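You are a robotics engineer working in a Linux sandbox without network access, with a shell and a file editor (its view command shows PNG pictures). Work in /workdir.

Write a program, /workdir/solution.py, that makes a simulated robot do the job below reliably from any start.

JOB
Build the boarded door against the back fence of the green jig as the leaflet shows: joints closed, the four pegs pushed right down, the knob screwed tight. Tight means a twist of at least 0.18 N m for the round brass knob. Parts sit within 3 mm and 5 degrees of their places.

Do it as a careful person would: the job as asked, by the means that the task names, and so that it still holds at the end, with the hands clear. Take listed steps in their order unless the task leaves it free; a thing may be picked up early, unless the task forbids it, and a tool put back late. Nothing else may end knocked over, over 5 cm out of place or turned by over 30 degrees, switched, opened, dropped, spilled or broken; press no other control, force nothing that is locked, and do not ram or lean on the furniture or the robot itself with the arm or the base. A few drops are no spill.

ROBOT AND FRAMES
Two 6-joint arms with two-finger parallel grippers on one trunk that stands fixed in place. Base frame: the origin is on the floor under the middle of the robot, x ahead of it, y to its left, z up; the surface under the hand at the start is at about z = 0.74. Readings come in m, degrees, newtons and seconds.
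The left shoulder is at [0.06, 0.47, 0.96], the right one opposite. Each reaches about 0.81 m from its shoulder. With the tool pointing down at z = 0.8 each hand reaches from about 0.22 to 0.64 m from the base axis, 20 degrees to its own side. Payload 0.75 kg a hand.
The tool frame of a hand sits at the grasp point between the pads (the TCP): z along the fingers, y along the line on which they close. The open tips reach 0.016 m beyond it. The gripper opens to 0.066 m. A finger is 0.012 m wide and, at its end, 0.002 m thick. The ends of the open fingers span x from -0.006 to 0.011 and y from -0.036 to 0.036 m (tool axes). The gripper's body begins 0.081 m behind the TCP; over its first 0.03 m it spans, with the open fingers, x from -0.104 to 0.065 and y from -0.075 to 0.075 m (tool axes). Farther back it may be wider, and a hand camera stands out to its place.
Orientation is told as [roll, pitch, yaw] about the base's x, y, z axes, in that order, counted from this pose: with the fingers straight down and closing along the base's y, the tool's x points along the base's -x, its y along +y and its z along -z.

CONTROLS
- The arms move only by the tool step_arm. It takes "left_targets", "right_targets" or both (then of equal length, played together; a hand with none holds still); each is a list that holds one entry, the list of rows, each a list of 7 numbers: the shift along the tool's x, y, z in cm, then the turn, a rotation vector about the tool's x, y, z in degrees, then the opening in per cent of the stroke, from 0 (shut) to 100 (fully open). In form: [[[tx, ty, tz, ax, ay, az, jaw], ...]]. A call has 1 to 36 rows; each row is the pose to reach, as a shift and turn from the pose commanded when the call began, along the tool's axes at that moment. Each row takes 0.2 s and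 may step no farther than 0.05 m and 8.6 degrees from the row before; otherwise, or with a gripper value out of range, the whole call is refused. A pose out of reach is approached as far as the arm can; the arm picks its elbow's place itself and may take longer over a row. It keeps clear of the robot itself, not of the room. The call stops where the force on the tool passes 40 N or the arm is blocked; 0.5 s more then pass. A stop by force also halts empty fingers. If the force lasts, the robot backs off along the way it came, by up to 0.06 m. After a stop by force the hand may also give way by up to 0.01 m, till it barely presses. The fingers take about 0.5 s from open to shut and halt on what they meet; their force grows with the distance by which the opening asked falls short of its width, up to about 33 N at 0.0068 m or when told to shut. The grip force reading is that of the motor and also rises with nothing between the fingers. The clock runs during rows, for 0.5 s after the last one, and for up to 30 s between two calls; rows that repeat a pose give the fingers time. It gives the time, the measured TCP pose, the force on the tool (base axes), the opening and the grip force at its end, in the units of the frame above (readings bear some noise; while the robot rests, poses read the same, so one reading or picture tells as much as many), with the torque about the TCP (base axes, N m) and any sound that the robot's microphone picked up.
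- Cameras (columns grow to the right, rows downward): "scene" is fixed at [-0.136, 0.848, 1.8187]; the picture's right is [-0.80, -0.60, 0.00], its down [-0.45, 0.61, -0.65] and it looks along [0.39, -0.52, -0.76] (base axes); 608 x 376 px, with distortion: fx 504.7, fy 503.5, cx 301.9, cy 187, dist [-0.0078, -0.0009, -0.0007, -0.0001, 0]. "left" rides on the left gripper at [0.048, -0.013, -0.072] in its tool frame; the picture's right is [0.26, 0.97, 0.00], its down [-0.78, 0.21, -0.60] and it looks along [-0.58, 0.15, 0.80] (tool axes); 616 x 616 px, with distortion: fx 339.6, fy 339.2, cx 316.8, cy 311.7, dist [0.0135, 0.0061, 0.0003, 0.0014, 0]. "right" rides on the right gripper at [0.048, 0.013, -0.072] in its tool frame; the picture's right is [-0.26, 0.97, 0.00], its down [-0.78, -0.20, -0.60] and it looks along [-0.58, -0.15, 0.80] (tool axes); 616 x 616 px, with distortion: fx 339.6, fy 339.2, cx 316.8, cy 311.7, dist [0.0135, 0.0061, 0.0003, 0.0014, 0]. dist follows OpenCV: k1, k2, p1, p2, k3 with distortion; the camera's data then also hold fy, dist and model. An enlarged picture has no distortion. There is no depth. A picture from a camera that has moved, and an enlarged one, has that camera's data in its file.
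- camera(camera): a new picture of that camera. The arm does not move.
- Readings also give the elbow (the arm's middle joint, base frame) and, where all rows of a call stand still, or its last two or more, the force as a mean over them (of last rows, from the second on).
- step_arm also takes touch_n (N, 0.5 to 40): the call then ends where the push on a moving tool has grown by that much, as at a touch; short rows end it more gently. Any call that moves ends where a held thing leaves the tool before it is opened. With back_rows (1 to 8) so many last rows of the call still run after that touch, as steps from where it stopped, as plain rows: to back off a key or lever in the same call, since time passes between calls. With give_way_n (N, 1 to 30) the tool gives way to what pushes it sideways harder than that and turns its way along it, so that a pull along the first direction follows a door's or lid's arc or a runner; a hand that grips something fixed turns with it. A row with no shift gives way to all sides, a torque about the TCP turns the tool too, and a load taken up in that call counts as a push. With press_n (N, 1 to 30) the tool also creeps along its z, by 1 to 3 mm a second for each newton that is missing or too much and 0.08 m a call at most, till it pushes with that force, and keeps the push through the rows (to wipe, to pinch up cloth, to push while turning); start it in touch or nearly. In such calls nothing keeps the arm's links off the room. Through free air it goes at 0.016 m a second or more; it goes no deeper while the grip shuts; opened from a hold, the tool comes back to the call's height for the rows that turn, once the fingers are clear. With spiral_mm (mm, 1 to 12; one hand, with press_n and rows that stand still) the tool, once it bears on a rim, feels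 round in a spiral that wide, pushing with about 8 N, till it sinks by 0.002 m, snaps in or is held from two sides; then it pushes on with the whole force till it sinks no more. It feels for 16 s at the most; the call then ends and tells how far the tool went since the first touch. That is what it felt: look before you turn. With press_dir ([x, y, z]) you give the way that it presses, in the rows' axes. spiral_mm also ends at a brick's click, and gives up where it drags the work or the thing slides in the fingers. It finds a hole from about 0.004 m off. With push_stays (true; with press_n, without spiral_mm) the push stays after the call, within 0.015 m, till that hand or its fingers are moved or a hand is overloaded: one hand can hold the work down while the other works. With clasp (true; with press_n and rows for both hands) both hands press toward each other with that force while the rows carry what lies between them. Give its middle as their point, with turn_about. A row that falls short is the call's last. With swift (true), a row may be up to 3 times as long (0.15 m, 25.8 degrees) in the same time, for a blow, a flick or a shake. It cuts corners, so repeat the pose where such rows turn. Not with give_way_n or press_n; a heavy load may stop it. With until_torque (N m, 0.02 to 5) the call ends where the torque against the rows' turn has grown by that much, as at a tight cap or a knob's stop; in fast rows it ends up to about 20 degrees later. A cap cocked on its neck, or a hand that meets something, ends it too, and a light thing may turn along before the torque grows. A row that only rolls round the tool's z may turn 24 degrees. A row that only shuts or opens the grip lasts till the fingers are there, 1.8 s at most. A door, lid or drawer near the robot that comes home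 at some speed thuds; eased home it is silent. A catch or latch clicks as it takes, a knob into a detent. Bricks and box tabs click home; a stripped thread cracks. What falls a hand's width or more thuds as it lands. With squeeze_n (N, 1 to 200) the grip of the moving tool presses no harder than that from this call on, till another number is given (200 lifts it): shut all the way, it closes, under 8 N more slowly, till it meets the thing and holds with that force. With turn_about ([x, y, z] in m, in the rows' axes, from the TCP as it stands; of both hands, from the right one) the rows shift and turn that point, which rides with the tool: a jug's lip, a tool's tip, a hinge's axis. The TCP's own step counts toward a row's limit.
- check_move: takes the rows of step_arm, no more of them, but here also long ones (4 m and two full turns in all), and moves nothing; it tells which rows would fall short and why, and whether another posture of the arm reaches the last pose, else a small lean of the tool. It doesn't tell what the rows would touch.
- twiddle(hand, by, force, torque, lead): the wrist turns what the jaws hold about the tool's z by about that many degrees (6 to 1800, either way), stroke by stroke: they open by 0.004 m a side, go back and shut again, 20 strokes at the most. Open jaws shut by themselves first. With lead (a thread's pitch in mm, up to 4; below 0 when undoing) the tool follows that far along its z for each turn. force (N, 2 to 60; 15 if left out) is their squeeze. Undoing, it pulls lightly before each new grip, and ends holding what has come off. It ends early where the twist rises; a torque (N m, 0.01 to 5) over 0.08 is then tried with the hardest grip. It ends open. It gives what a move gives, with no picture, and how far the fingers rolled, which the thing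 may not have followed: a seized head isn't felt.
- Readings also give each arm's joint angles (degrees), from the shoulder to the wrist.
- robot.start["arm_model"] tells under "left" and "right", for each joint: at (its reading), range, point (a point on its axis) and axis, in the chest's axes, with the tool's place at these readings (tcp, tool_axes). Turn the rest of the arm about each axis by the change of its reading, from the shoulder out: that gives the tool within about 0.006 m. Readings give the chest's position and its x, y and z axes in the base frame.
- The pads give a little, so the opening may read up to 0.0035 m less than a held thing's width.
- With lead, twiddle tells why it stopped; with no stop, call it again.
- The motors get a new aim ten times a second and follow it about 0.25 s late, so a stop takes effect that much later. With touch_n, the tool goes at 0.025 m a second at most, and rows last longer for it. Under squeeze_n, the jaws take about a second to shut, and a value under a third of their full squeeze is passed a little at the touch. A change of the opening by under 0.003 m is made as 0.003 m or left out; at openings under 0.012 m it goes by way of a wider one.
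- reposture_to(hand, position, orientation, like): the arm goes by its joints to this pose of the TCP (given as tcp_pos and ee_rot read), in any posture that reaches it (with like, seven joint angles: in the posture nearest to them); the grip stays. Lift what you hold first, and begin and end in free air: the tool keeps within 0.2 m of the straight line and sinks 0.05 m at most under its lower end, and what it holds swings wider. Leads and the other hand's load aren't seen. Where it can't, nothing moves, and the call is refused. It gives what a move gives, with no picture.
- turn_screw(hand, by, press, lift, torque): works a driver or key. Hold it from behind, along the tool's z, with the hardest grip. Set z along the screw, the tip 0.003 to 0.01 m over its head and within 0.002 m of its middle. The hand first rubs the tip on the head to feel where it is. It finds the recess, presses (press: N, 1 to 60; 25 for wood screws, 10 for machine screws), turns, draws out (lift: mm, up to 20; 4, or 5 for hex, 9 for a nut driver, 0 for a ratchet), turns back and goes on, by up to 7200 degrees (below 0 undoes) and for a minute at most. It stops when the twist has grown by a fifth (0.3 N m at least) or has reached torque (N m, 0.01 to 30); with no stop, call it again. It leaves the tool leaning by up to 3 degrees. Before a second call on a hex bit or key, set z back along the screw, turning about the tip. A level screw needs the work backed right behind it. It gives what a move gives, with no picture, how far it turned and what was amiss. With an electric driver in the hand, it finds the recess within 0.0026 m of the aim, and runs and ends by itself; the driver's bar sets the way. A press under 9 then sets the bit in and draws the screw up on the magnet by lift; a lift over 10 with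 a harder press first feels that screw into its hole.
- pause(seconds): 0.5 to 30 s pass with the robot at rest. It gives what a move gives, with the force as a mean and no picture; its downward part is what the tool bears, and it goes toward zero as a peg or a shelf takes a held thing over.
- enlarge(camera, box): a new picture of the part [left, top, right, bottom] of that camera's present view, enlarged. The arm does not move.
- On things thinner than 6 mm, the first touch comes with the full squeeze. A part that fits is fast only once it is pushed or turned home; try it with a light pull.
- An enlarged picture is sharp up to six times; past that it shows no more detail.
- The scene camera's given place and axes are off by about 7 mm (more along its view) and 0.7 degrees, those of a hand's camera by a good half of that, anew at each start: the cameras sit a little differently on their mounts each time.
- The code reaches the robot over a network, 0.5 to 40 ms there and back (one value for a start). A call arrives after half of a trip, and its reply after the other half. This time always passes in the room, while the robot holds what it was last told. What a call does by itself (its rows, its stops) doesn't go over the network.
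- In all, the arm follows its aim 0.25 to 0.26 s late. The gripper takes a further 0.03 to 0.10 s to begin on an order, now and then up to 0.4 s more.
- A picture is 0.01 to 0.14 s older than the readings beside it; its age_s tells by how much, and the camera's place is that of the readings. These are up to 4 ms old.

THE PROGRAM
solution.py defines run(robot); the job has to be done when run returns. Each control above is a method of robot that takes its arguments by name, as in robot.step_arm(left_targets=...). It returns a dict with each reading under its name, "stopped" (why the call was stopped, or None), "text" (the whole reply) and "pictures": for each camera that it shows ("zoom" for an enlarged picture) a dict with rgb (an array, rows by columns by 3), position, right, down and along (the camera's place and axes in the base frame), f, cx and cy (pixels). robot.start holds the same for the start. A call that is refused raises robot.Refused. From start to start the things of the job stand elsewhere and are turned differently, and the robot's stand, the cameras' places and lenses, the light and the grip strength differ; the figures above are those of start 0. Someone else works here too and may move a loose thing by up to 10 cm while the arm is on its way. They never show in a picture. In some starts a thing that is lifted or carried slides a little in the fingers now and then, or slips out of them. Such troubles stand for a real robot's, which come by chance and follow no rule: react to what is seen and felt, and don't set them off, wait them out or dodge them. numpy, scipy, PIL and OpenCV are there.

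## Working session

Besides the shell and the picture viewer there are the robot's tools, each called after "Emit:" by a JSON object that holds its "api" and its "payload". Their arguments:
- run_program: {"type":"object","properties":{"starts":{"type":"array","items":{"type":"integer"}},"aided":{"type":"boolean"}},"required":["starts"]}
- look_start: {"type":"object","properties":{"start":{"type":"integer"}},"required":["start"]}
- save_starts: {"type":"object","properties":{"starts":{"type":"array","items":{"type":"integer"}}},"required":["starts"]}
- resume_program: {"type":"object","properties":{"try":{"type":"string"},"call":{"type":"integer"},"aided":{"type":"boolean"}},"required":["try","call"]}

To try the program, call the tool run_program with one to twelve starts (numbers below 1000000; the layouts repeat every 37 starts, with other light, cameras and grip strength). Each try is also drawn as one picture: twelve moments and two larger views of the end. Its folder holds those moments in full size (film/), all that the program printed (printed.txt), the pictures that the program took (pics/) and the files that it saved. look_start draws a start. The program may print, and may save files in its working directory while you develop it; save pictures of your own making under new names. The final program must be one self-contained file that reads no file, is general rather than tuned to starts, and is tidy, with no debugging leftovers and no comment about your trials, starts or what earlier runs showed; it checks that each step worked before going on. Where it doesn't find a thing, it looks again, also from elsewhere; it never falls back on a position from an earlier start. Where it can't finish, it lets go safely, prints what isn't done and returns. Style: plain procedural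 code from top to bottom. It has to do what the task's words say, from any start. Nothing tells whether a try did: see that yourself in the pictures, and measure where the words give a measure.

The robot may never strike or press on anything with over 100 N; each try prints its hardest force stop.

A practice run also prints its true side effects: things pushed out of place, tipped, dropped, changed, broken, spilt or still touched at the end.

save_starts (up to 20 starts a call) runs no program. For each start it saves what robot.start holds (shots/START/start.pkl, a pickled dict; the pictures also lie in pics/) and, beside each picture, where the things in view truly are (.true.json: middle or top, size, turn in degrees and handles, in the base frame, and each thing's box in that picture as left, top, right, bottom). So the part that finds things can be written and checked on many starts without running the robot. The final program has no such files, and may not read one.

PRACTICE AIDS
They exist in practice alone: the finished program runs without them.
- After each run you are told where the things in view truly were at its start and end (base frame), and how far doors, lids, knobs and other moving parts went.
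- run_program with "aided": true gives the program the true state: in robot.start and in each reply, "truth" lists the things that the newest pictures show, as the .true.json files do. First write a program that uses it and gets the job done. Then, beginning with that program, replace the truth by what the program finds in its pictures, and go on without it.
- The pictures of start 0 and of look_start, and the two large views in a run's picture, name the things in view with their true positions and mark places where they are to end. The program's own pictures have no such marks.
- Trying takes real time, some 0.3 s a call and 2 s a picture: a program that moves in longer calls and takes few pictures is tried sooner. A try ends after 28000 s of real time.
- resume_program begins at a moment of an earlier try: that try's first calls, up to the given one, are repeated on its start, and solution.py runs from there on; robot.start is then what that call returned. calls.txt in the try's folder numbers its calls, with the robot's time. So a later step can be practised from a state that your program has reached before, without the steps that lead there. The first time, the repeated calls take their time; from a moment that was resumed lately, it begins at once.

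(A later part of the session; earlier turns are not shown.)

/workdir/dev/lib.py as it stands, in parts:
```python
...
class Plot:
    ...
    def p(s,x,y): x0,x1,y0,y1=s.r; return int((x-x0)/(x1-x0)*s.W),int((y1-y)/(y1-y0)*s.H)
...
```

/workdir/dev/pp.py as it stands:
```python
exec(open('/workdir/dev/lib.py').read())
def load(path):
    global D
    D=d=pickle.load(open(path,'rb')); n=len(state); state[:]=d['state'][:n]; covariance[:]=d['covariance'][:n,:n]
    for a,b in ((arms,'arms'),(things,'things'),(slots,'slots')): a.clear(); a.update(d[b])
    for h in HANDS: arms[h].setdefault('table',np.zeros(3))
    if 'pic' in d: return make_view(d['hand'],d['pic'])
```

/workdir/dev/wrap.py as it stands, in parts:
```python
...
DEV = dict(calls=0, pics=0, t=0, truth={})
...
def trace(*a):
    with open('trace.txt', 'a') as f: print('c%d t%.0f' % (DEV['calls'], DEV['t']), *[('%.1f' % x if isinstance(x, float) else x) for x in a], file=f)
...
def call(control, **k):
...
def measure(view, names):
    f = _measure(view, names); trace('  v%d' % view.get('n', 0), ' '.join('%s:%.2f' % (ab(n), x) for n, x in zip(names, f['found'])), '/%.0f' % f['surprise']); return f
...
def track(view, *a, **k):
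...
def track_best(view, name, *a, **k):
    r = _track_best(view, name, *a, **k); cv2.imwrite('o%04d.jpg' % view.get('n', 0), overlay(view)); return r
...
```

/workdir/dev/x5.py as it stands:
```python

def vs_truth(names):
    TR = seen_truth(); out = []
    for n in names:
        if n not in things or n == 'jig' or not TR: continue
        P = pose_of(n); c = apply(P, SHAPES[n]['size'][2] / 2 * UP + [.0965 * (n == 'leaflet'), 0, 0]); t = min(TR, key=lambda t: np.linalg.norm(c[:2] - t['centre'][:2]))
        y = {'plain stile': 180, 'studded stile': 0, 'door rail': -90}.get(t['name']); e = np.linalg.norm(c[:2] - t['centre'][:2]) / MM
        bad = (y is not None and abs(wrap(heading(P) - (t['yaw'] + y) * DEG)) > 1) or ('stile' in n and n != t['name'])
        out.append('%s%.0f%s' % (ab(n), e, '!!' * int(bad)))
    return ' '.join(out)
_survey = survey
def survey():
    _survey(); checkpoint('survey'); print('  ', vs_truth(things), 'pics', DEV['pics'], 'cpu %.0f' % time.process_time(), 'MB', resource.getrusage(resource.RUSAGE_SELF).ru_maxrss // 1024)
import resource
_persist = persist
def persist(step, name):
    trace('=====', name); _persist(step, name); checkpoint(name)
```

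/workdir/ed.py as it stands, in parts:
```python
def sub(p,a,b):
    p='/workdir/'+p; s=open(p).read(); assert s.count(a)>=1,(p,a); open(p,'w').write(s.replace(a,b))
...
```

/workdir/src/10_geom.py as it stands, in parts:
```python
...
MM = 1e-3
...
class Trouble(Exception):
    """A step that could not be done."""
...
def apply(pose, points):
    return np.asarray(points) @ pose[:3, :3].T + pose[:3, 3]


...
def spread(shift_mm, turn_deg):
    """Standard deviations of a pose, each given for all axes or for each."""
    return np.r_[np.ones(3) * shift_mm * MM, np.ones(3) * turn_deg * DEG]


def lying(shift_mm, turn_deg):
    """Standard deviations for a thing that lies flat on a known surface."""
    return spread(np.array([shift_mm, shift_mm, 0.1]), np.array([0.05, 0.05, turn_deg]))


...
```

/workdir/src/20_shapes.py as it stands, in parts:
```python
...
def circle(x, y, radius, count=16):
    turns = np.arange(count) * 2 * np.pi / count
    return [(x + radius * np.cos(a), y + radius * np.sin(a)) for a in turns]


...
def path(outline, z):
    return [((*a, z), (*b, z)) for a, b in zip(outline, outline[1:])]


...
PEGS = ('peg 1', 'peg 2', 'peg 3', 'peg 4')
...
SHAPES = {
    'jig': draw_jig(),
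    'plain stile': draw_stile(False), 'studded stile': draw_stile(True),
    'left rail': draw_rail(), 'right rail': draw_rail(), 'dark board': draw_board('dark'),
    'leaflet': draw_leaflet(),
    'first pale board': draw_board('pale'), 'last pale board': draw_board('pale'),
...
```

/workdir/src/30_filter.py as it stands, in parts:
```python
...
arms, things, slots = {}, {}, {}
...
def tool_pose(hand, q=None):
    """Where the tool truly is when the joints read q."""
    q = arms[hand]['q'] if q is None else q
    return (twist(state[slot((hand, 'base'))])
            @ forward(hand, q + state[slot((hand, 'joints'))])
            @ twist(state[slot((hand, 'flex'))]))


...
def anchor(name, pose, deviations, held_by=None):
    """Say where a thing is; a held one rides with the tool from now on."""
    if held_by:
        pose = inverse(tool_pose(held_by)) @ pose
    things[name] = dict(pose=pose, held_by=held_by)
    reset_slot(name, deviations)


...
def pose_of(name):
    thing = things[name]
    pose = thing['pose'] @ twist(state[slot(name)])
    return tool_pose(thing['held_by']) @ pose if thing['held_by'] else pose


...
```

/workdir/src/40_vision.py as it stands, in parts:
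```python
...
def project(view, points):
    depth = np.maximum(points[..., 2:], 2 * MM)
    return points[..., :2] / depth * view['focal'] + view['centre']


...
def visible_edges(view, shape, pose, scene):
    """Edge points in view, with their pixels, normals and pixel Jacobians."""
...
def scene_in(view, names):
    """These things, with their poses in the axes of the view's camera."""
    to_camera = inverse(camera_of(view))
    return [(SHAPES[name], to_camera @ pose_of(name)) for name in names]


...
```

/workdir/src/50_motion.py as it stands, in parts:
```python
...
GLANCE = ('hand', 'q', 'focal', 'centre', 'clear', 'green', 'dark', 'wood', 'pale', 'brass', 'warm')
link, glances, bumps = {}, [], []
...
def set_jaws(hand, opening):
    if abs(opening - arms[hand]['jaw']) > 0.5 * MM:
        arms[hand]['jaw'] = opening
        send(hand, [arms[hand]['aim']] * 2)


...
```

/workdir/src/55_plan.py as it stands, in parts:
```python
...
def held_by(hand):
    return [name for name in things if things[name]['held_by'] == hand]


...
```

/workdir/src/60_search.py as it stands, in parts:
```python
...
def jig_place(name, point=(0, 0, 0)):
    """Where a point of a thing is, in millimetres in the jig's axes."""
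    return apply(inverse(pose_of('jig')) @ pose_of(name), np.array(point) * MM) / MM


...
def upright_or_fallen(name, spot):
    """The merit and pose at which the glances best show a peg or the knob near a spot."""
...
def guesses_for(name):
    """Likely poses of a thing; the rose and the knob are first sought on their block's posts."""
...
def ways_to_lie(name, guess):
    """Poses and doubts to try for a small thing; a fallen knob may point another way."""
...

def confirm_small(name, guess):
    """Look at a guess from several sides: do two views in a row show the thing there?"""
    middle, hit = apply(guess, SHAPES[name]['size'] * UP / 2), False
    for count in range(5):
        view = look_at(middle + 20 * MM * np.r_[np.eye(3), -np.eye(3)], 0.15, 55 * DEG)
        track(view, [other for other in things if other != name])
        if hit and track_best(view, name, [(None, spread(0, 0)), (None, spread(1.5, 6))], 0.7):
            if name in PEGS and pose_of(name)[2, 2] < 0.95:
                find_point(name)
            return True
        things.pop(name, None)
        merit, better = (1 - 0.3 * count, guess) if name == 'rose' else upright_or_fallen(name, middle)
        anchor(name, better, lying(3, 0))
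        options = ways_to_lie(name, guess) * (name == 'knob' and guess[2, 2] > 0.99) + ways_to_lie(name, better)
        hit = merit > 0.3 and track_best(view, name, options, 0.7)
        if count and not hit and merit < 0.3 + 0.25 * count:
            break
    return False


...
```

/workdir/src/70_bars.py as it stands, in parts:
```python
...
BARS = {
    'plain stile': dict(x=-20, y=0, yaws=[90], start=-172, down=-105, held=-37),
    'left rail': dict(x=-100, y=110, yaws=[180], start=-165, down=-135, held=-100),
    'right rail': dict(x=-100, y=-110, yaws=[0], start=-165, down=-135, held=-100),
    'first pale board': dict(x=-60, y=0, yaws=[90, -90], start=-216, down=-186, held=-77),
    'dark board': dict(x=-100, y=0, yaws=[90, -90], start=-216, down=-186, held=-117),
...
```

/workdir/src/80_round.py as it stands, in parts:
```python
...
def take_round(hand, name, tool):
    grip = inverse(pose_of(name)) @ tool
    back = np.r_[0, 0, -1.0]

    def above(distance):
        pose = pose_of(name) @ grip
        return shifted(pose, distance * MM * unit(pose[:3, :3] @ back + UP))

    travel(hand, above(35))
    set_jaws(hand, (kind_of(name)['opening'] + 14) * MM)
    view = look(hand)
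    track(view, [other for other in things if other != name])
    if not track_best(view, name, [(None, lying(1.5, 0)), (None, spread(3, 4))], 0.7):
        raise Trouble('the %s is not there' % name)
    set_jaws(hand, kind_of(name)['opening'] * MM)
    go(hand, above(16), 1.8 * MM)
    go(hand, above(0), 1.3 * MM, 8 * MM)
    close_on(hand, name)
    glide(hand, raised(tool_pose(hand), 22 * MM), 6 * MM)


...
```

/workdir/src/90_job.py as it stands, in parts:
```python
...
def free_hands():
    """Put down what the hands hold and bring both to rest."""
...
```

Emit:
{"api": "run_program", "payload": {"starts": [0,3,4,5,6,9,16], "aided": true}}

```text
start 0: the program crashed; ended at 213 s after 84 calls; force stops 0; side effects: none; picture: runs/032_start0/film.png
truly, at the start (base frame, m): plain stile middle [0.47, 0.273, 0.75], turned 2.0 degrees; studded stile middle [0.416, -0.109, 0.758], turned 3.0 degrees; door rail middle [0.427, 0.367, 0.75], turned -85.0 degrees; door rail middle [0.439, -0.198, 0.75], turned -76.0 degrees; pale door board middle [0.45, 0.437, 0.748], turned -2.0 degrees; dark door board middle [0.456, 0.523, 0.748], turned 10.0 degrees; pale door board middle [0.461, -0.344, 0.748], turned 129.0 degrees; walnut peg middle [0.635, 0.482, 0.764], turned -92.0 degrees; walnut peg middle [0.634, 0.448, 0.764], turned -92.0 degrees; walnut peg middle [0.633, 0.414, 0.764], turned -92.0 degrees; walnut peg middle [0.632, 0.38, 0.764], turned -92.0 degrees; brass knob rose middle [0.677, -0.125, 0.768], turned -101.0 degrees; round brass knob middle [0.665, -0.183, 0.781], turned -101.0 degrees; knob block middle [0.671, -0.154, 0.755], turned -101.0 degrees
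truly, at the end (base frame, m): plain stile middle [0.47, 0.273, 0.75], turned 2.0 degrees; studded stile middle [0.416, -0.109, 0.758], turned 3.0 degrees; door rail middle [0.427, 0.367, 0.75], turned -85.0 degrees; door rail middle [0.439, -0.198, 0.75], turned -76.0 degrees; pale door board middle [0.45, 0.437, 0.748], turned -2.0 degrees; dark door board middle [0.456, 0.523, 0.748], turned 10.0 degrees; pale door board middle [0.461, -0.344, 0.748], turned 129.0 degrees; walnut peg middle [0.635, 0.482, 0.764], turned -92.0 degrees; walnut peg middle [0.634, 0.448, 0.764], turned -92.0 degrees; walnut peg middle [0.633, 0.414, 0.764], turned -92.0 degrees; walnut peg middle [0.632, 0.38, 0.764], turned -92.0 degrees; brass knob rose middle [0.677, -0.125, 0.768], turned -101.0 degrees; round brass knob middle [0.665, -0.183, 0.781], turned -101.0 degrees; knob block middle [0.671, -0.154, 0.755], turned -101.0 degrees; peg block middle [0.634, 0.431, 0.749], turned -92.0 degrees; short lattice strip middle [0.465, -0.614, 0.758], turned 0.0 degrees
Traceback (most recent call last):
  File "solution.py", line 2294, in run
    survey()
    ~~~~~~^^
  File "solution.py", line 2420, in survey
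    _survey(); checkpoint('survey'); print('  ', vs_truth(things), 'pics', DEV['pics'], 'cpu %.0f' % time.process_time(), 'MB', resource.getrusage(resource.RUSAGE_SELF).ru_maxrss // 1024)
    ~~~~~~~^^
  File "solution.py", line 1500, in survey
    find_leaflet() if name == 'leaflet' else find(name)
                                             ~~~~^^^^^^
  File "solution.py", line 1426, in find
    if (confirm_small if name in (*PEGS, 'rose', 'knob') else confirm_flat)(name, guess):
       ~~~~~~~~~~~~~~~~~~~~~~~~~~~~~~~~~~~~~~~~~~~~~~~~~~~~~~~~~~~~~~~~~~~~^^^^^^^^^^^^^
  File "solution.py", line 1409, in confirm_small
    options = ways_to_lie(name, guess) * (name == 'knob' and guess[2, 2] > 0.99) + ways_to_lie(name, better)
              ~~~~~~~~~~~~~~~~~~~~~~~~~^~~~~~~~~~~~~~~~~~~~~~~~~~~~~~~~~~~~~~~~~
TypeError: can't multiply sequence by non-int of type 'numpy.bool'

start 3: the program crashed; ended at 205 s after 79 calls; force stops 0; side effects: none; picture: runs/032_start3/film.png
truly, at the start (base frame, m): plain stile middle [0.383, 0.321, 0.75], turned -9.0 degrees; studded stile middle [0.468, -0.07, 0.758], turned -178.0 degrees; door rail middle [0.396, 0.4, 0.75], turned -88.0 degrees; door rail middle [0.35, -0.18, 0.75], turned 83.0 degrees; pale door board middle [0.358, 0.467, 0.748], turned -1.0 degrees; dark door board middle [0.341, 0.582, 0.748], turned -13.0 degrees; pale door board middle [0.331, -0.275, 0.748], turned -166.0 degrees; walnut peg middle [0.551, 0.506, 0.764], turned -75.0 degrees; walnut peg middle [0.56, 0.473, 0.764], turned -75.0 degrees; walnut peg middle [0.676, 0.294, 0.758], turned 1.0 degrees; walnut peg middle [0.612, 0.338, 0.758], turned -26.0 degrees; brass knob rose middle [0.559, -0.2, 0.768], turned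 -84.0 degrees; round brass knob middle [0.565, -0.26, 0.781], turned -84.0 degrees; knob block middle [0.562, -0.23, 0.755], turned -84.0 degrees
truly, at the end (base frame, m): plain stile middle [0.383, 0.321, 0.75], turned -9.0 degrees; studded stile middle [0.468, -0.07, 0.758], turned -178.0 degrees; door rail middle [0.396, 0.4, 0.75], turned -88.0 degrees; door rail middle [0.35, -0.18, 0.75], turned 83.0 degrees; pale door board middle [0.358, 0.467, 0.748], turned -1.0 degrees; dark door board middle [0.341, 0.582, 0.748], turned -13.0 degrees; pale door board middle [0.331, -0.275, 0.748], turned -166.0 degrees; walnut peg middle [0.551, 0.506, 0.764], turned -75.0 degrees; walnut peg middle [0.56, 0.473, 0.764], turned -75.0 degrees; walnut peg middle [0.676, 0.294, 0.758], turned 1.0 degrees; walnut peg middle [0.612, 0.338, 0.758], turned -26.0 degrees; brass knob rose middle [0.559, -0.2, 0.768], turned -84.0 degrees; round brass knob middle [0.565, -0.26, 0.781], turned -84.0 degrees; knob block middle [0.562, -0.23, 0.755], turned -84.0 degrees; peg block middle [0.564, 0.457, 0.749], turned -75.0 degrees; leaflet middle [0.744, 0.043, 0.873], turned -96.0 degrees
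Traceback (most recent call last):
  File "solution.py", line 2294, in run
    survey()
    ~~~~~~^^
  File "solution.py", line 2420, in survey
    _survey(); checkpoint('survey'); print('  ', vs_truth(things), 'pics', DEV['pics'], 'cpu %.0f' % time.process_time(), 'MB', resource.getrusage(resource.RUSAGE_SELF).ru_maxrss // 1024)
    ~~~~~~~^^
  File "solution.py", line 1500, in survey
    find_leaflet() if name == 'leaflet' else find(name)
                                             ~~~~^^^^^^
  File "solution.py", line 1426, in find
    if (confirm_small if name in (*PEGS, 'rose', 'knob') else confirm_flat)(name, guess):
       ~~~~~~~~~~~~~~~~~~~~~~~~~~~~~~~~~~~~~~~~~~~~~~~~~~~~~~~~~~~~~~~~~~~~^^^^^^^^^^^^^
  File "solution.py", line 1409, in confirm_small
    options = ways_to_lie(name, guess) * (name == 'knob' and guess[2, 2] > 0.99) + ways_to_lie(name, better)
              ~~~~~~~~~~~~~~~~~~~~~~~~~^~~~~~~~~~~~~~~~~~~~~~~~~~~~~~~~~~~~~~~~~
TypeError: can't multiply sequence by non-int of type 'numpy.bool'

start 4: the program crashed; ended at 278 s after 115 calls; force stops 0; side effects: none; picture: runs/032_start4/film.png
truly, at the start (base frame, m): plain stile middle [0.378, 0.261, 0.75], turned 5.0 degrees; studded stile middle [0.396, -0.121, 0.758], turned 11.0 degrees; door rail middle [0.39, 0.349, 0.75], turned -91.0 degrees; door rail middle [0.403, -0.209, 0.75], turned 90.0 degrees; pale door board middle [0.358, 0.428, 0.748], turned 5.0 degrees; dark door board middle [0.336, 0.538, 0.748], turned -15.0 degrees; pale door board middle [0.349, -0.274, 0.748], turned -179.0 degrees; walnut peg middle [0.574, 0.477, 0.764], turned -72.0 degrees; walnut peg middle [0.526, 0.338, 0.758], turned 103.0 degrees; brass knob rose middle [0.667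, -0.21, 0.768], turned -120.0 degrees; round brass knob middle [0.637, -0.262, 0.781], turned -120.0 degrees; knob block middle [0.652, -0.236, 0.755], turned -120.0 degrees
truly, at the end (base frame, m): plain stile middle [0.378, 0.261, 0.75], turned 5.0 degrees; studded stile middle [0.396, -0.121, 0.758], turned 11.0 degrees; door rail middle [0.39, 0.349, 0.75], turned -91.0 degrees; door rail middle [0.403, -0.209, 0.75], turned 90.0 degrees; pale door board middle [0.358, 0.428, 0.748], turned 5.0 degrees; dark door board middle [0.336, 0.538, 0.748], turned -15.0 degrees; pale door board middle [0.349, -0.274, 0.748], turned -179.0 degrees; walnut peg middle [0.574, 0.477, 0.764], turned -72.0 degrees; walnut peg middle [0.584, 0.444, 0.764], turned -72.0 degrees; walnut peg middle [0.595, 0.412, 0.764], turned -72.0 degrees; walnut peg middle [0.526, 0.338, 0.758], turned 103.0 degrees; brass knob rose middle [0.667, -0.21, 0.768], turned -120.0 degrees; round brass knob middle [0.637, -0.262, 0.781], turned -120.0 degrees; knob block middle [0.652, -0.236, 0.755], turned -120.0 degrees; peg block middle [0.59, 0.428, 0.749], turned -72.0 degrees; short lattice strip middle [0.415, -0.614, 0.758], turned 0.0 degrees
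Traceback (most recent call last):
  File "solution.py", line 2294, in run
    survey()
    ~~~~~~^^
  File "solution.py", line 2420, in survey
    _survey(); checkpoint('survey'); print('  ', vs_truth(things), 'pics', DEV['pics'], 'cpu %.0f' % time.process_time(), 'MB', resource.getrusage(resource.RUSAGE_SELF).ru_maxrss // 1024)
    ~~~~~~~^^
  File "solution.py", line 1500, in survey
    find_leaflet() if name == 'leaflet' else find(name)
                                             ~~~~^^^^^^
  File "solution.py", line 1426, in find
    if (confirm_small if name in (*PEGS, 'rose', 'knob') else confirm_flat)(name, guess):
       ~~~~~~~~~~~~~~~~~~~~~~~~~~~~~~~~~~~~~~~~~~~~~~~~~~~~~~~~~~~~~~~~~~~~^^^^^^^^^^^^^
  File "solution.py", line 1409, in confirm_small
    options = ways_to_lie(name, guess) * (name == 'knob' and guess[2, 2] > 0.99) + ways_to_lie(name, better)
              ~~~~~~~~~~~~~~~~~~~~~~~~~^~~~~~~~~~~~~~~~~~~~~~~~~~~~~~~~~~~~~~~~~
TypeError: can't multiply sequence by non-int of type 'numpy.bool'

start 5: the program crashed; ended at 201 s after 74 calls; force stops 0; side effects: none; picture: runs/032_start5/film.png
truly, at the start (base frame, m): plain stile middle [0.368, 0.321, 0.75], turned -172.0 degrees; studded stile middle [0.407, -0.065, 0.758], turned -174.0 degrees; door rail middle [0.332, 0.396, 0.75], turned 90.0 degrees; door rail middle [0.397, -0.171, 0.75], turned -104.0 degrees; pale door board middle [0.368, 0.486, 0.748], turned -5.0 degrees; dark door board middle [0.515, 0.602, 0.748], turned 3.0 degrees; pale door board middle [0.469, -0.36, 0.748], turned -19.0 degrees; walnut peg middle [0.542, 0.521, 0.764], turned -94.0 degrees; walnut peg middle [0.54, 0.488, 0.764], turned -94.0 degrees; walnut peg middle [0.731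, 0.343, 0.758], turned -115.0 degrees; walnut peg middle [0.573, 0.315, 0.758], turned -101.0 degrees; brass knob rose middle [0.543, -0.201, 0.768], turned -80.0 degrees; round brass knob middle [0.553, -0.261, 0.781], turned -80.0 degrees; leaflet middle [0.711, 0.054, 0.873], turned -92.0 degrees; peg block middle [0.538, 0.471, 0.749], turned -94.0 degrees; knob block middle [0.548, -0.231, 0.755], turned -80.0 degrees
truly, at the end (base frame, m): plain stile middle [0.368, 0.321, 0.75], turned -172.0 degrees; studded stile middle [0.407, -0.065, 0.758], turned -174.0 degrees; door rail middle [0.332, 0.396, 0.75], turned 90.0 degrees; door rail middle [0.397, -0.171, 0.75], turned -104.0 degrees; pale door board middle [0.368, 0.486, 0.748], turned -5.0 degrees; dark door board middle [0.515, 0.602, 0.748], turned 3.0 degrees; pale door board middle [0.469, -0.36, 0.748], turned -19.0 degrees; walnut peg middle [0.542, 0.521, 0.764], turned -94.0 degrees; walnut peg middle [0.54, 0.488, 0.764], turned -94.0 degrees; walnut peg middle [0.731, 0.343, 0.758], turned -115.0 degrees; walnut peg middle [0.573, 0.315, 0.758], turned -101.0 degrees; brass knob rose middle [0.543, -0.201, 0.768], turned -80.0 degrees; round brass knob middle [0.553, -0.261, 0.781], turned -80.0 degrees; knob block middle [0.548, -0.231, 0.755], turned -80.0 degrees; short lattice strip middle [0.415, -0.564, 0.758], turned 0.0 degrees; peg block middle [0.538, 0.471, 0.749], turned -94.0 degrees
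Traceback (most recent call last):
  File "solution.py", line 2294, in run
    survey()
    ~~~~~~^^
  File "solution.py", line 2420, in survey
    _survey(); checkpoint('survey'); print('  ', vs_truth(things), 'pics', DEV['pics'], 'cpu %.0f' % time.process_time(), 'MB', resource.getrusage(resource.RUSAGE_SELF).ru_maxrss // 1024)
    ~~~~~~~^^
  File "solution.py", line 1500, in survey
    find_leaflet() if name == 'leaflet' else find(name)
                                             ~~~~^^^^^^
  File "solution.py", line 1426, in find
    if (confirm_small if name in (*PEGS, 'rose', 'knob') else confirm_flat)(name, guess):
       ~~~~~~~~~~~~~~~~~~~~~~~~~~~~~~~~~~~~~~~~~~~~~~~~~~~~~~~~~~~~~~~~~~~~^^^^^^^^^^^^^
  File "solution.py", line 1409, in confirm_small
    options = ways_to_lie(name, guess) * (name == 'knob' and guess[2, 2] > 0.99) + ways_to_lie(name, better)
              ~~~~~~~~~~~~~~~~~~~~~~~~~^~~~~~~~~~~~~~~~~~~~~~~~~~~~~~~~~~~~~~~~~
TypeError: can't multiply sequence by non-int of type 'numpy.bool'

start 6: the program crashed; ended at 270 s after 107 calls; force stops 0; side effects: none; picture: runs/032_start6/film.png
truly, at the start (base frame, m): plain stile middle [0.45, 0.137, 0.75], turned 0.0 degrees; studded stile middle [0.462, -0.283, 0.758], turned -176.0 degrees; door rail middle [0.371, 0.214, 0.75], turned -94.0 degrees; door rail middle [0.405, -0.356, 0.75], turned 96.0 degrees; pale door board middle [0.338, 0.298, 0.748], turned -6.0 degrees; dark door board middle [0.409, 0.396, 0.748], turned -18.0 degrees; pale door board middle [0.337, -0.514, 0.748], turned 92.0 degrees; walnut peg middle [0.558, 0.329, 0.764], turned -81.0 degrees; walnut peg middle [0.563, 0.295, 0.764], turned -81.0 degrees; walnut peg middle [0.569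, 0.262, 0.764], turned -81.0 degrees; walnut peg middle [0.574, 0.228, 0.764], turned -81.0 degrees; brass knob rose middle [0.583, -0.406, 0.768], turned -96.0 degrees; round brass knob middle [0.577, -0.466, 0.781], turned -96.0 degrees; peg block middle [0.566, 0.279, 0.749], turned -81.0 degrees; knob block middle [0.58, -0.436, 0.755], turned -96.0 degrees; leaflet middle [0.738, -0.14, 0.873], turned -94.0 degrees
truly, at the end (base frame, m): plain stile middle [0.45, 0.137, 0.75], turned 0.0 degrees; studded stile middle [0.462, -0.283, 0.758], turned -176.0 degrees; door rail middle [0.371, 0.214, 0.75], turned -94.0 degrees; door rail middle [0.405, -0.356, 0.75], turned 96.0 degrees; pale door board middle [0.338, 0.298, 0.748], turned -6.0 degrees; dark door board middle [0.409, 0.396, 0.748], turned -18.0 degrees; pale door board middle [0.337, -0.514, 0.748], turned 92.0 degrees; walnut peg middle [0.558, 0.329, 0.764], turned -81.0 degrees; walnut peg middle [0.563, 0.295, 0.764], turned -81.0 degrees; walnut peg middle [0.569, 0.262, 0.764], turned -81.0 degrees; walnut peg middle [0.574, 0.228, 0.764], turned -81.0 degrees; brass knob rose middle [0.583, -0.406, 0.768], turned -96.0 degrees; round brass knob middle [0.577, -0.466, 0.781], turned -96.0 degrees; knob block middle [0.58, -0.436, 0.755], turned -96.0 degrees; short lattice strip middle [0.415, -0.764, 0.758], turned 0.0 degrees; short lattice strip middle [0.415, -0.798, 0.758], turned 0.0 degrees
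Traceback (most recent call last):
  File "solution.py", line 2294, in run
    survey()
    ~~~~~~^^
  File "solution.py", line 2420, in survey
    _survey(); checkpoint('survey'); print('  ', vs_truth(things), 'pics', DEV['pics'], 'cpu %.0f' % time.process_time(), 'MB', resource.getrusage(resource.RUSAGE_SELF).ru_maxrss // 1024)
    ~~~~~~~^^
  File "solution.py", line 1500, in survey
    find_leaflet() if name == 'leaflet' else find(name)
                                             ~~~~^^^^^^
  File "solution.py", line 1426, in find
    if (confirm_small if name in (*PEGS, 'rose', 'knob') else confirm_flat)(name, guess):
       ~~~~~~~~~~~~~~~~~~~~~~~~~~~~~~~~~~~~~~~~~~~~~~~~~~~~~~~~~~~~~~~~~~~~^^^^^^^^^^^^^
  File "solution.py", line 1409, in confirm_small
    options = ways_to_lie(name, guess) * (name == 'knob' and guess[2, 2] > 0.99) + ways_to_lie(name, better)
              ~~~~~~~~~~~~~~~~~~~~~~~~~^~~~~~~~~~~~~~~~~~~~~~~~~~~~~~~~~~~~~~~~~
TypeError: can't multiply sequence by non-int of type 'numpy.bool'

start 9: the program crashed; ended at 200 s after 76 calls; force stops 0; side effects: none; picture: runs/032_start9/film.png
truly, at the start (base frame, m): plain stile middle [0.422, 0.193, 0.75], turned -2.0 degrees; studded stile middle [0.488, -0.22, 0.758], turned -178.0 degrees; door rail middle [0.45, 0.26, 0.75], turned -90.0 degrees; door rail middle [0.438, -0.31, 0.75], turned 88.0 degrees; pale door board middle [0.419, 0.334, 0.748], turned -172.0 degrees; dark door board middle [0.43, 0.411, 0.748], turned 2.0 degrees; pale door board middle [0.442, -0.447, 0.748], turned 107.0 degrees; walnut peg middle [0.528, 0.14, 0.758], turned 113.0 degrees; brass knob rose middle [0.695, -0.268, 0.768], turned -108.0 degrees; round brass knob middle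 [0.677, -0.325, 0.781], turned -108.0 degrees; knob block middle [0.686, -0.296, 0.755], turned -108.0 degrees
truly, at the end (base frame, m): plain stile middle [0.422, 0.193, 0.75], turned -2.0 degrees; studded stile middle [0.488, -0.22, 0.758], turned -178.0 degrees; door rail middle [0.45, 0.26, 0.75], turned -90.0 degrees; pale door board middle [0.419, 0.334, 0.748], turned -172.0 degrees; dark door board middle [0.43, 0.411, 0.748], turned 2.0 degrees; pale door board middle [0.442, -0.447, 0.748], turned 107.0 degrees; walnut peg middle [0.592, 0.387, 0.764], turned -80.0 degrees; walnut peg middle [0.598, 0.353, 0.764], turned -80.0 degrees; walnut peg middle [0.604, 0.32, 0.764], turned -80.0 degrees; brass knob rose middle [0.695, -0.268, 0.768], turned -108.0 degrees; round brass knob middle [0.677, -0.325, 0.781], turned -108.0 degrees; knob block middle [0.686, -0.296, 0.755], turned -108.0 degrees; leaflet middle [0.778, 0.026, 0.873], turned -89.0 degrees; peg block middle [0.601, 0.336, 0.749], turned -80.0 degrees
Traceback (most recent call last):
  File "solution.py", line 2294, in run
    survey()
    ~~~~~~^^
  File "solution.py", line 2420, in survey
    _survey(); checkpoint('survey'); print('  ', vs_truth(things), 'pics', DEV['pics'], 'cpu %.0f' % time.process_time(), 'MB', resource.getrusage(resource.RUSAGE_SELF).ru_maxrss // 1024)
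    ~~~~~~~^^
  File "solution.py", line 1500, in survey
    find_leaflet() if name == 'leaflet' else find(name)
                                             ~~~~^^^^^^
  File "solution.py", line 1426, in find
    if (confirm_small if name in (*PEGS, 'rose', 'knob') else confirm_flat)(name, guess):
       ~~~~~~~~~~~~~~~~~~~~~~~~~~~~~~~~~~~~~~~~~~~~~~~~~~~~~~~~~~~~~~~~~~~~^^^^^^^^^^^^^
  File "solution.py", line 1409, in confirm_small
    options = ways_to_lie(name, guess) * (name == 'knob' and guess[2, 2] > 0.99) + ways_to_lie(name, better)
              ~~~~~~~~~~~~~~~~~~~~~~~~~^~~~~~~~~~~~~~~~~~~~~~~~~~~~~~~~~~~~~~~~~
TypeError: can't multiply sequence by non-int of type 'numpy.bool'

start 16: the program crashed; ended at 198 s after 76 calls; force stops 0; side effects: none; picture: runs/032_start16/film.png
truly, at the start (base frame, m): plain stile middle [0.56, 0.211, 0.75], turned -2.0 degrees; studded stile middle [0.578, -0.173, 0.758], turned -180.0 degrees; door rail middle [0.513, 0.316, 0.75], turned -86.0 degrees; door rail middle [0.402, -0.356, 0.75], turned -31.0 degrees; pale door board middle [0.438, 0.382, 0.748], turned 1.0 degrees; dark door board middle [0.481, 0.474, 0.748], turned 11.0 degrees; pale door board middle [0.592, -0.393, 0.748], turned -99.0 degrees; walnut peg middle [0.644, 0.442, 0.764], turned -73.0 degrees; walnut peg middle [0.654, 0.409, 0.764], turned -73.0 degrees; walnut peg middle [0.664, 0.376, 0.764], turned -73.0 degrees; walnut peg middle [0.702, 0.35, 0.758], turned 166.0 degrees; brass knob rose middle [0.73, -0.263, 0.768], turned -102.0 degrees; round brass knob middle [0.718, -0.322, 0.781], turned -102.0 degrees; knob block middle [0.724, -0.292, 0.755], turned -102.0 degrees
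truly, at the end (base frame, m): plain stile middle [0.56, 0.211, 0.75], turned -2.0 degrees; studded stile middle [0.578, -0.173, 0.758], turned -180.0 degrees; door rail middle [0.513, 0.316, 0.75], turned -86.0 degrees; door rail middle [0.402, -0.356, 0.75], turned -31.0 degrees; pale door board middle [0.438, 0.382, 0.748], turned 1.0 degrees; dark door board middle [0.481, 0.474, 0.748], turned 11.0 degrees; pale door board middle [0.592, -0.393, 0.748], turned -99.0 degrees; walnut peg middle [0.644, 0.442, 0.764], turned -73.0 degrees; walnut peg middle [0.654, 0.409, 0.764], turned -73.0 degrees; walnut peg middle [0.664, 0.376, 0.764], turned -73.0 degrees; walnut peg middle [0.702, 0.35, 0.758], turned 166.0 degrees; brass knob rose middle [0.73, -0.263, 0.768], turned -102.0 degrees; round brass knob middle [0.718, -0.322, 0.781], turned -102.0 degrees; knob block middle [0.724, -0.292, 0.755], turned -102.0 degrees; leaflet middle [0.862, 0.024, 0.873], turned -97.0 degrees; short lattice strip middle [0.515, -0.664, 0.758], turned 0.0 degrees
Traceback (most recent call last):
  File "solution.py", line 2294, in run
    survey()
    ~~~~~~^^
  File "solution.py", line 2420, in survey
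    _survey(); checkpoint('survey'); print('  ', vs_truth(things), 'pics', DEV['pics'], 'cpu %.0f' % time.process_time(), 'MB', resource.getrusage(resource.RUSAGE_SELF).ru_maxrss // 1024)
    ~~~~~~~^^
  File "solution.py", line 1500, in survey
    find_leaflet() if name == 'leaflet' else find(name)
                                             ~~~~^^^^^^
  File "solution.py", line 1426, in find
    if (confirm_small if name in (*PEGS, 'rose', 'knob') else confirm_flat)(name, guess):
       ~~~~~~~~~~~~~~~~~~~~~~~~~~~~~~~~~~~~~~~~~~~~~~~~~~~~~~~~~~~~~~~~~~~~^^^^^^^^^^^^^
  File "solution.py", line 1409, in confirm_small
    options = ways_to_lie(name, guess) * (name == 'knob' and guess[2, 2] > 0.99) + ways_to_lie(name, better)
              ~~~~~~~~~~~~~~~~~~~~~~~~~^~~~~~~~~~~~~~~~~~~~~~~~~~~~~~~~~~~~~~~~~
TypeError: can't multiply sequence by non-int of type 'numpy.bool'
```

```bash
cd /workdir; export OMP_NUM_THREADS=1; cat ed.py; python3 - <<'E'
from ed import *
sub('src/60_search.py', """        options = ways_to_lie(name, guess) * (name == 'knob' and guess[2, 2] > 0.99) + ways_to_lie(name, better)
        hit = merit > 0.3 and track_best(view, name, options, 0.7)""", """        standing = ways_to_lie(name, guess) if name == 'knob' and guess[2, 2] > 0.99 else []
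        hit = merit > 0.3 and track_best(view, name, standing + ways_to_lie(name, better), 0.7)""")
E
cat > dev/k2.py <<'E'
exec(open('/workdir/dev/pp.py').read())
def note(*a): pass
np.set_printoptions(precision=2,suppress=True,linewidth=200)
def glance_of(run,n):
    v=load('/workdir/runs/%s/look%04d.pkl'%(run,n)); things.pop('knob',None); track(v,list(things)); return v
G=[]
for n in (815,819,822,826):
    v=glance_of('031_start16',n); G.append({k:v[k] for k in GLANCE})
glances[:]=G
gs=guesses_for('knob')
middle=apply(gs[0],[0,0,.015]); tiles=[]
def crop(v):
    sc=scene_in(v,things); c=project(v,apply(scene_in(v,['knob'])[0][1],[0,0,.015])); 
    im=cv2.resize(v['rgb'].clip(0,255).astype(np.uint8),None,fx=3,fy=3,interpolation=cv2.INTER_CUBIC)
    s,C=scene_in(v,['knob'])[0]
    for u,w in (visible_edges(v,s,C,sc)[1]+.5)*3-.5: cv2.circle(im,(int(u*16),int(w*16)),20,(255,0,255),-1,cv2.LINE_AA,4)
    x,y=(c*3).astype(int); im=cv2.copyMakeBorder(im,200,200,200,200,0); return im[y:y+400,x:x+400][::-1,::-1,::-1]
for n in (830,833,836):
    v=glance_of('031_start16',n); glances.append({k:v[k] for k in GLANCE})
    m,g=upright_or_fallen('knob',middle); anchor('knob',g,lying(3,0)); a=crop(v)
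    ok=track_best(v,'knob',ways_to_lie('knob',g),.3); p=pose_of('knob'); print(n,m,g[:3,3]/MM,g[:3,2],ok,p[:3,3]/MM,p[:3,2],measure(v,['knob'])['found'])
    tiles.append(np.vstack([a,crop(v)]))
cv2.imwrite('/tmp/s.png',np.hstack(tiles))
print([t for t in D['seen'] if 'round' in t['name']])
E
python3 dev/k2.py
```

```text
def sub(p,a,b):
    p='/workdir/'+p; s=open(p).read(); assert s.count(a)>=1,(p,a); open(p,'w').write(s.replace(a,b))
def between(p,a,b,new):
    p='/workdir/'+p; s=open(p).read(); i=s.index(a); j=s.index(b,i) if b else len(s); open(p,'w').write(s[:i]+new+s[j:])
830 1.3071322577527462 [528.25 -49.1  780.27] [-1.   -0.06  0.03] True [530.26 -49.4  777.48] [-0.99 -0.04  0.16] [0.57]
833 1.4540382531517613 [533.5  -50.52 776.32] [-0.93 -0.    0.37] True [532.75 -50.12 774.54] [-0.93 -0.02  0.37] [0.76]
836 1.4820886160685587 [533.14 -51.14 778.95] [-0.98  0.02  0.19] True [534.31 -48.55 773.13] [-0.94 -0.03  0.34] [0.69]
[{'name': 'round brass knob', 'centre': [0.52, -0.055, 0.78], 'size': [0.028, 0.028, 0.03], 'yaw': -46.0, 'tilt': 69, 'foot_top_z': [0.758, 0.803]}]
```

View /tmp/s.png

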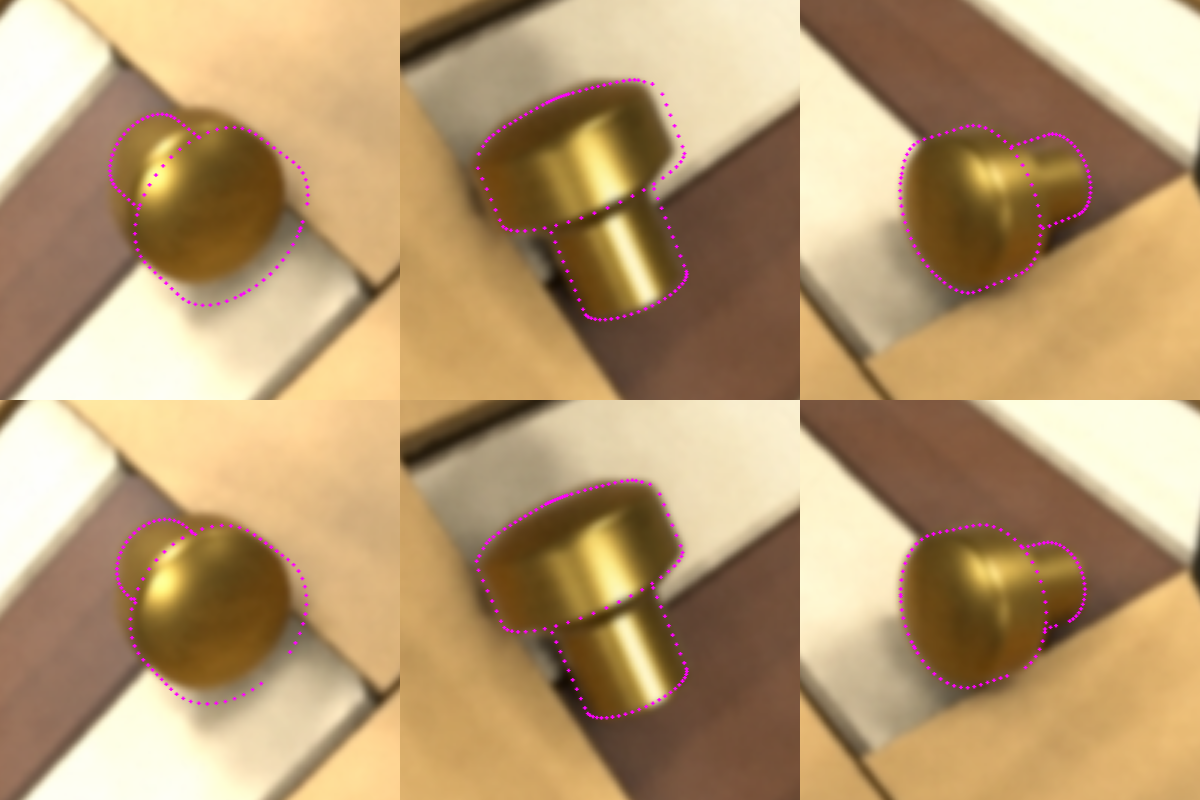

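```bash
cd /workdir; export OMP_NUM_THREADS=1; grep -h -B2 -A3 STOP runs/030_start*/trace.txt | cut -c1-220 | head -30; python3 - <<'E'
from ed import *
sub('src/60_search.py', """def confirm_small(name, guess):""", """def proof_of(name):
    \"\"\"The share of its edges that proves a small thing; those of a fallen knob are faint.\"\"\"
    return 0.58 if name == 'knob' and pose_of(name)[2, 2] < 0.9 else 0.7


def confirm_small(name, guess):""")
sub('src/60_search.py', "[(None, spread(0, 0)), (None, spread(1.5, 6))], 0.7)", "[(None, spread(0, 0)), (None, spread(1.5, 6))], proof_of(name))")
sub('src/60_search.py', "standing + ways_to_lie(name, better), 0.7)", "standing + ways_to_lie(name, better), proof_of(name))")
sub('src/80_round.py', "[(None, lying(1.5, 0)), (None, spread(3, 4))], 0.7)", "[(None, lying(1.5, 0)), (None, spread(3, 4))], proof_of(name))")
E
cat dev/x5.py > dev/x9.py; cat >> dev/x9.py <<'E'
import random
DROP = {}
_follow = follow
def follow(hand, path, *a, **k):
    held = [n for n in held_by(hand) if n in DROP]
    if held and len(path) > 9 and np.linalg.norm((tool_pose(hand, path[-1]) - tool_pose(hand))[:2, 3]) > 0.06:
        n = held[0]; share = DROP.pop(n)
        _follow(hand, path[:max(2, int(share * len(path)))], *a, **k)
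        where = jig_place(n); set_jaws(hand, SHAPES[n]['size'][1] + 10 * MM); call('pause', seconds=1); set_jaws(hand, 0)
        print('DROP', n, where, DEV['calls']); trace('DROP', n, where)
        raise Trouble('dropped')
    _follow(hand, path, *a, **k)
_persist2 = persist
def persist(step, name):
    try: _persist2(step, name)
    except Trouble as t:
        print('FAILED', name, t)
        if name in BARS: raise
        free_hands()
    if name not in BARS: print('  done', name, DEV['calls'])
_run = run
def run(robot):
    rnd = random.Random(str(robot.start['left_tcp_pos']) + 'a')
    for n in (rnd.choice(PEGS[:2]), rnd.choice(PEGS[2:]), 'rose', 'knob'): DROP[n] = rnd.uniform(0.1, 0.8)
    DEV['limit'] = 1900
    _run(robot)
E
./mk x9; python3 dev/k1.py | head -8 | cut -c1-200
```

```text
c335 t716 glide left [504.1 481.2 762.5] miss [0.3 0.3 1.5] 0.1 F [-0.6 -0.1  1.7] o 57.6
c338 t720 glide left [503.9 481.3 826.7] miss [-2.4  0.6 -4.7] 0.8 F [-1.7 -0.8 -3.2] o 38.7
c339 t723 STOP stopped in row 6 (left hand): the held thing left the tool; the commanded pose is now the measured one
c342 t727 glide left [481.8 364.5 867.6] miss [2.2 1.1 7.2] 1.1 F [-0.6  0.6 -3.8] o 48.0
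c346 t735 glide right [ 292.7 -458.7 1039.3] miss [-0.8 -0.   0.2] 0.1 F [ 0.9 -0.4 -2.8] o 66.0
c351 t742   v351 j:0.81 /1
--
c202 t460 glide right [ 368.2 -292.3  762.5] miss [-0.9 -0.2 -0.1] 0.3 F [-2.3 -1.8  2.1] o 58.0
c205 t464 glide right [ 367.8 -292.1  826.3] miss [-0.6  0.1 -1.1] 0.4 F [ 0.5  0.1 -5.2] o 39.2
c206 t466 STOP stopped in row 6 (right hand): the held thing left the tool; the commanded pose is now the measured one
c209 t471 glide right [ 374.7 -132.2  865.4] miss [1.8 2.6 8.9] 1.4 F [ 0.   0.3 -3.3] o 47.9
c213 t478 glide left [ 299.8  460.9 1040.2] miss [ 0.2 -1.9  0.5] 0.6 F [-0.1  0.1 -2.4] o 65.9
c218 t485   v218 j:0.80 /1
--
c248 t551 glide left [397.6 163.2 783. ] miss [0.1 0.5 0.1] 0.3 F [-0.8 -0.2  1.5] o 58.1
c249 t553 glide left [397.6 163.2 763. ] miss [-0.5 -0.4 -0.4] 0.2 F [-1.  -0.3  2. ] o 58.1
c252 t557 STOP stopped in row 5 (left hand): the held thing left the tool; the commanded pose is now the measured one
c255 t561 glide left [397.8 163.  863.1] miss [ 1.7 -0.9  8.3] 1.2 F [ 0.9 -0.6 -3.3] o 47.9
c259 t569 glide right [ 298.6 -460.1 1040.1] miss [-1.4 -0.6 -2.3] 0.3 F [ 0.5 -0.8 -2.6] o 66.1
c264 t575   v264 j:0.86 /1
0.680901288986206
[531.68 -47.95 777.09] [-0.92 -0.23  0.32] 1.4039275875613306
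[665.32 176.71 740.  ] [0. 0. 1.] 0.8
[440.06  32.91 751.78] [0. 0. 1.] 0.7095444933967308
[ 618.05 -183.76  754.  ] [-0.18 -0.98  0.  ] 0.4166666666666667
830 1.2988867510636974 [530.5  -50.34 777.44] [-0.95  0.01  0.3 ] False [530.5  -50.34 777.44] [-0.95  0.01  0.3 ] [0.42]
  again True [532.68 -50.33 774.86] [-0.93 -0.02  0.37]
833 1.4998723023254446 [533.29 -50.53 777.56] [-0.96 -0.04  0.27] True [532.64 -50.17 774.61] [-0.93 -0.02  0.37] [0.77]
```

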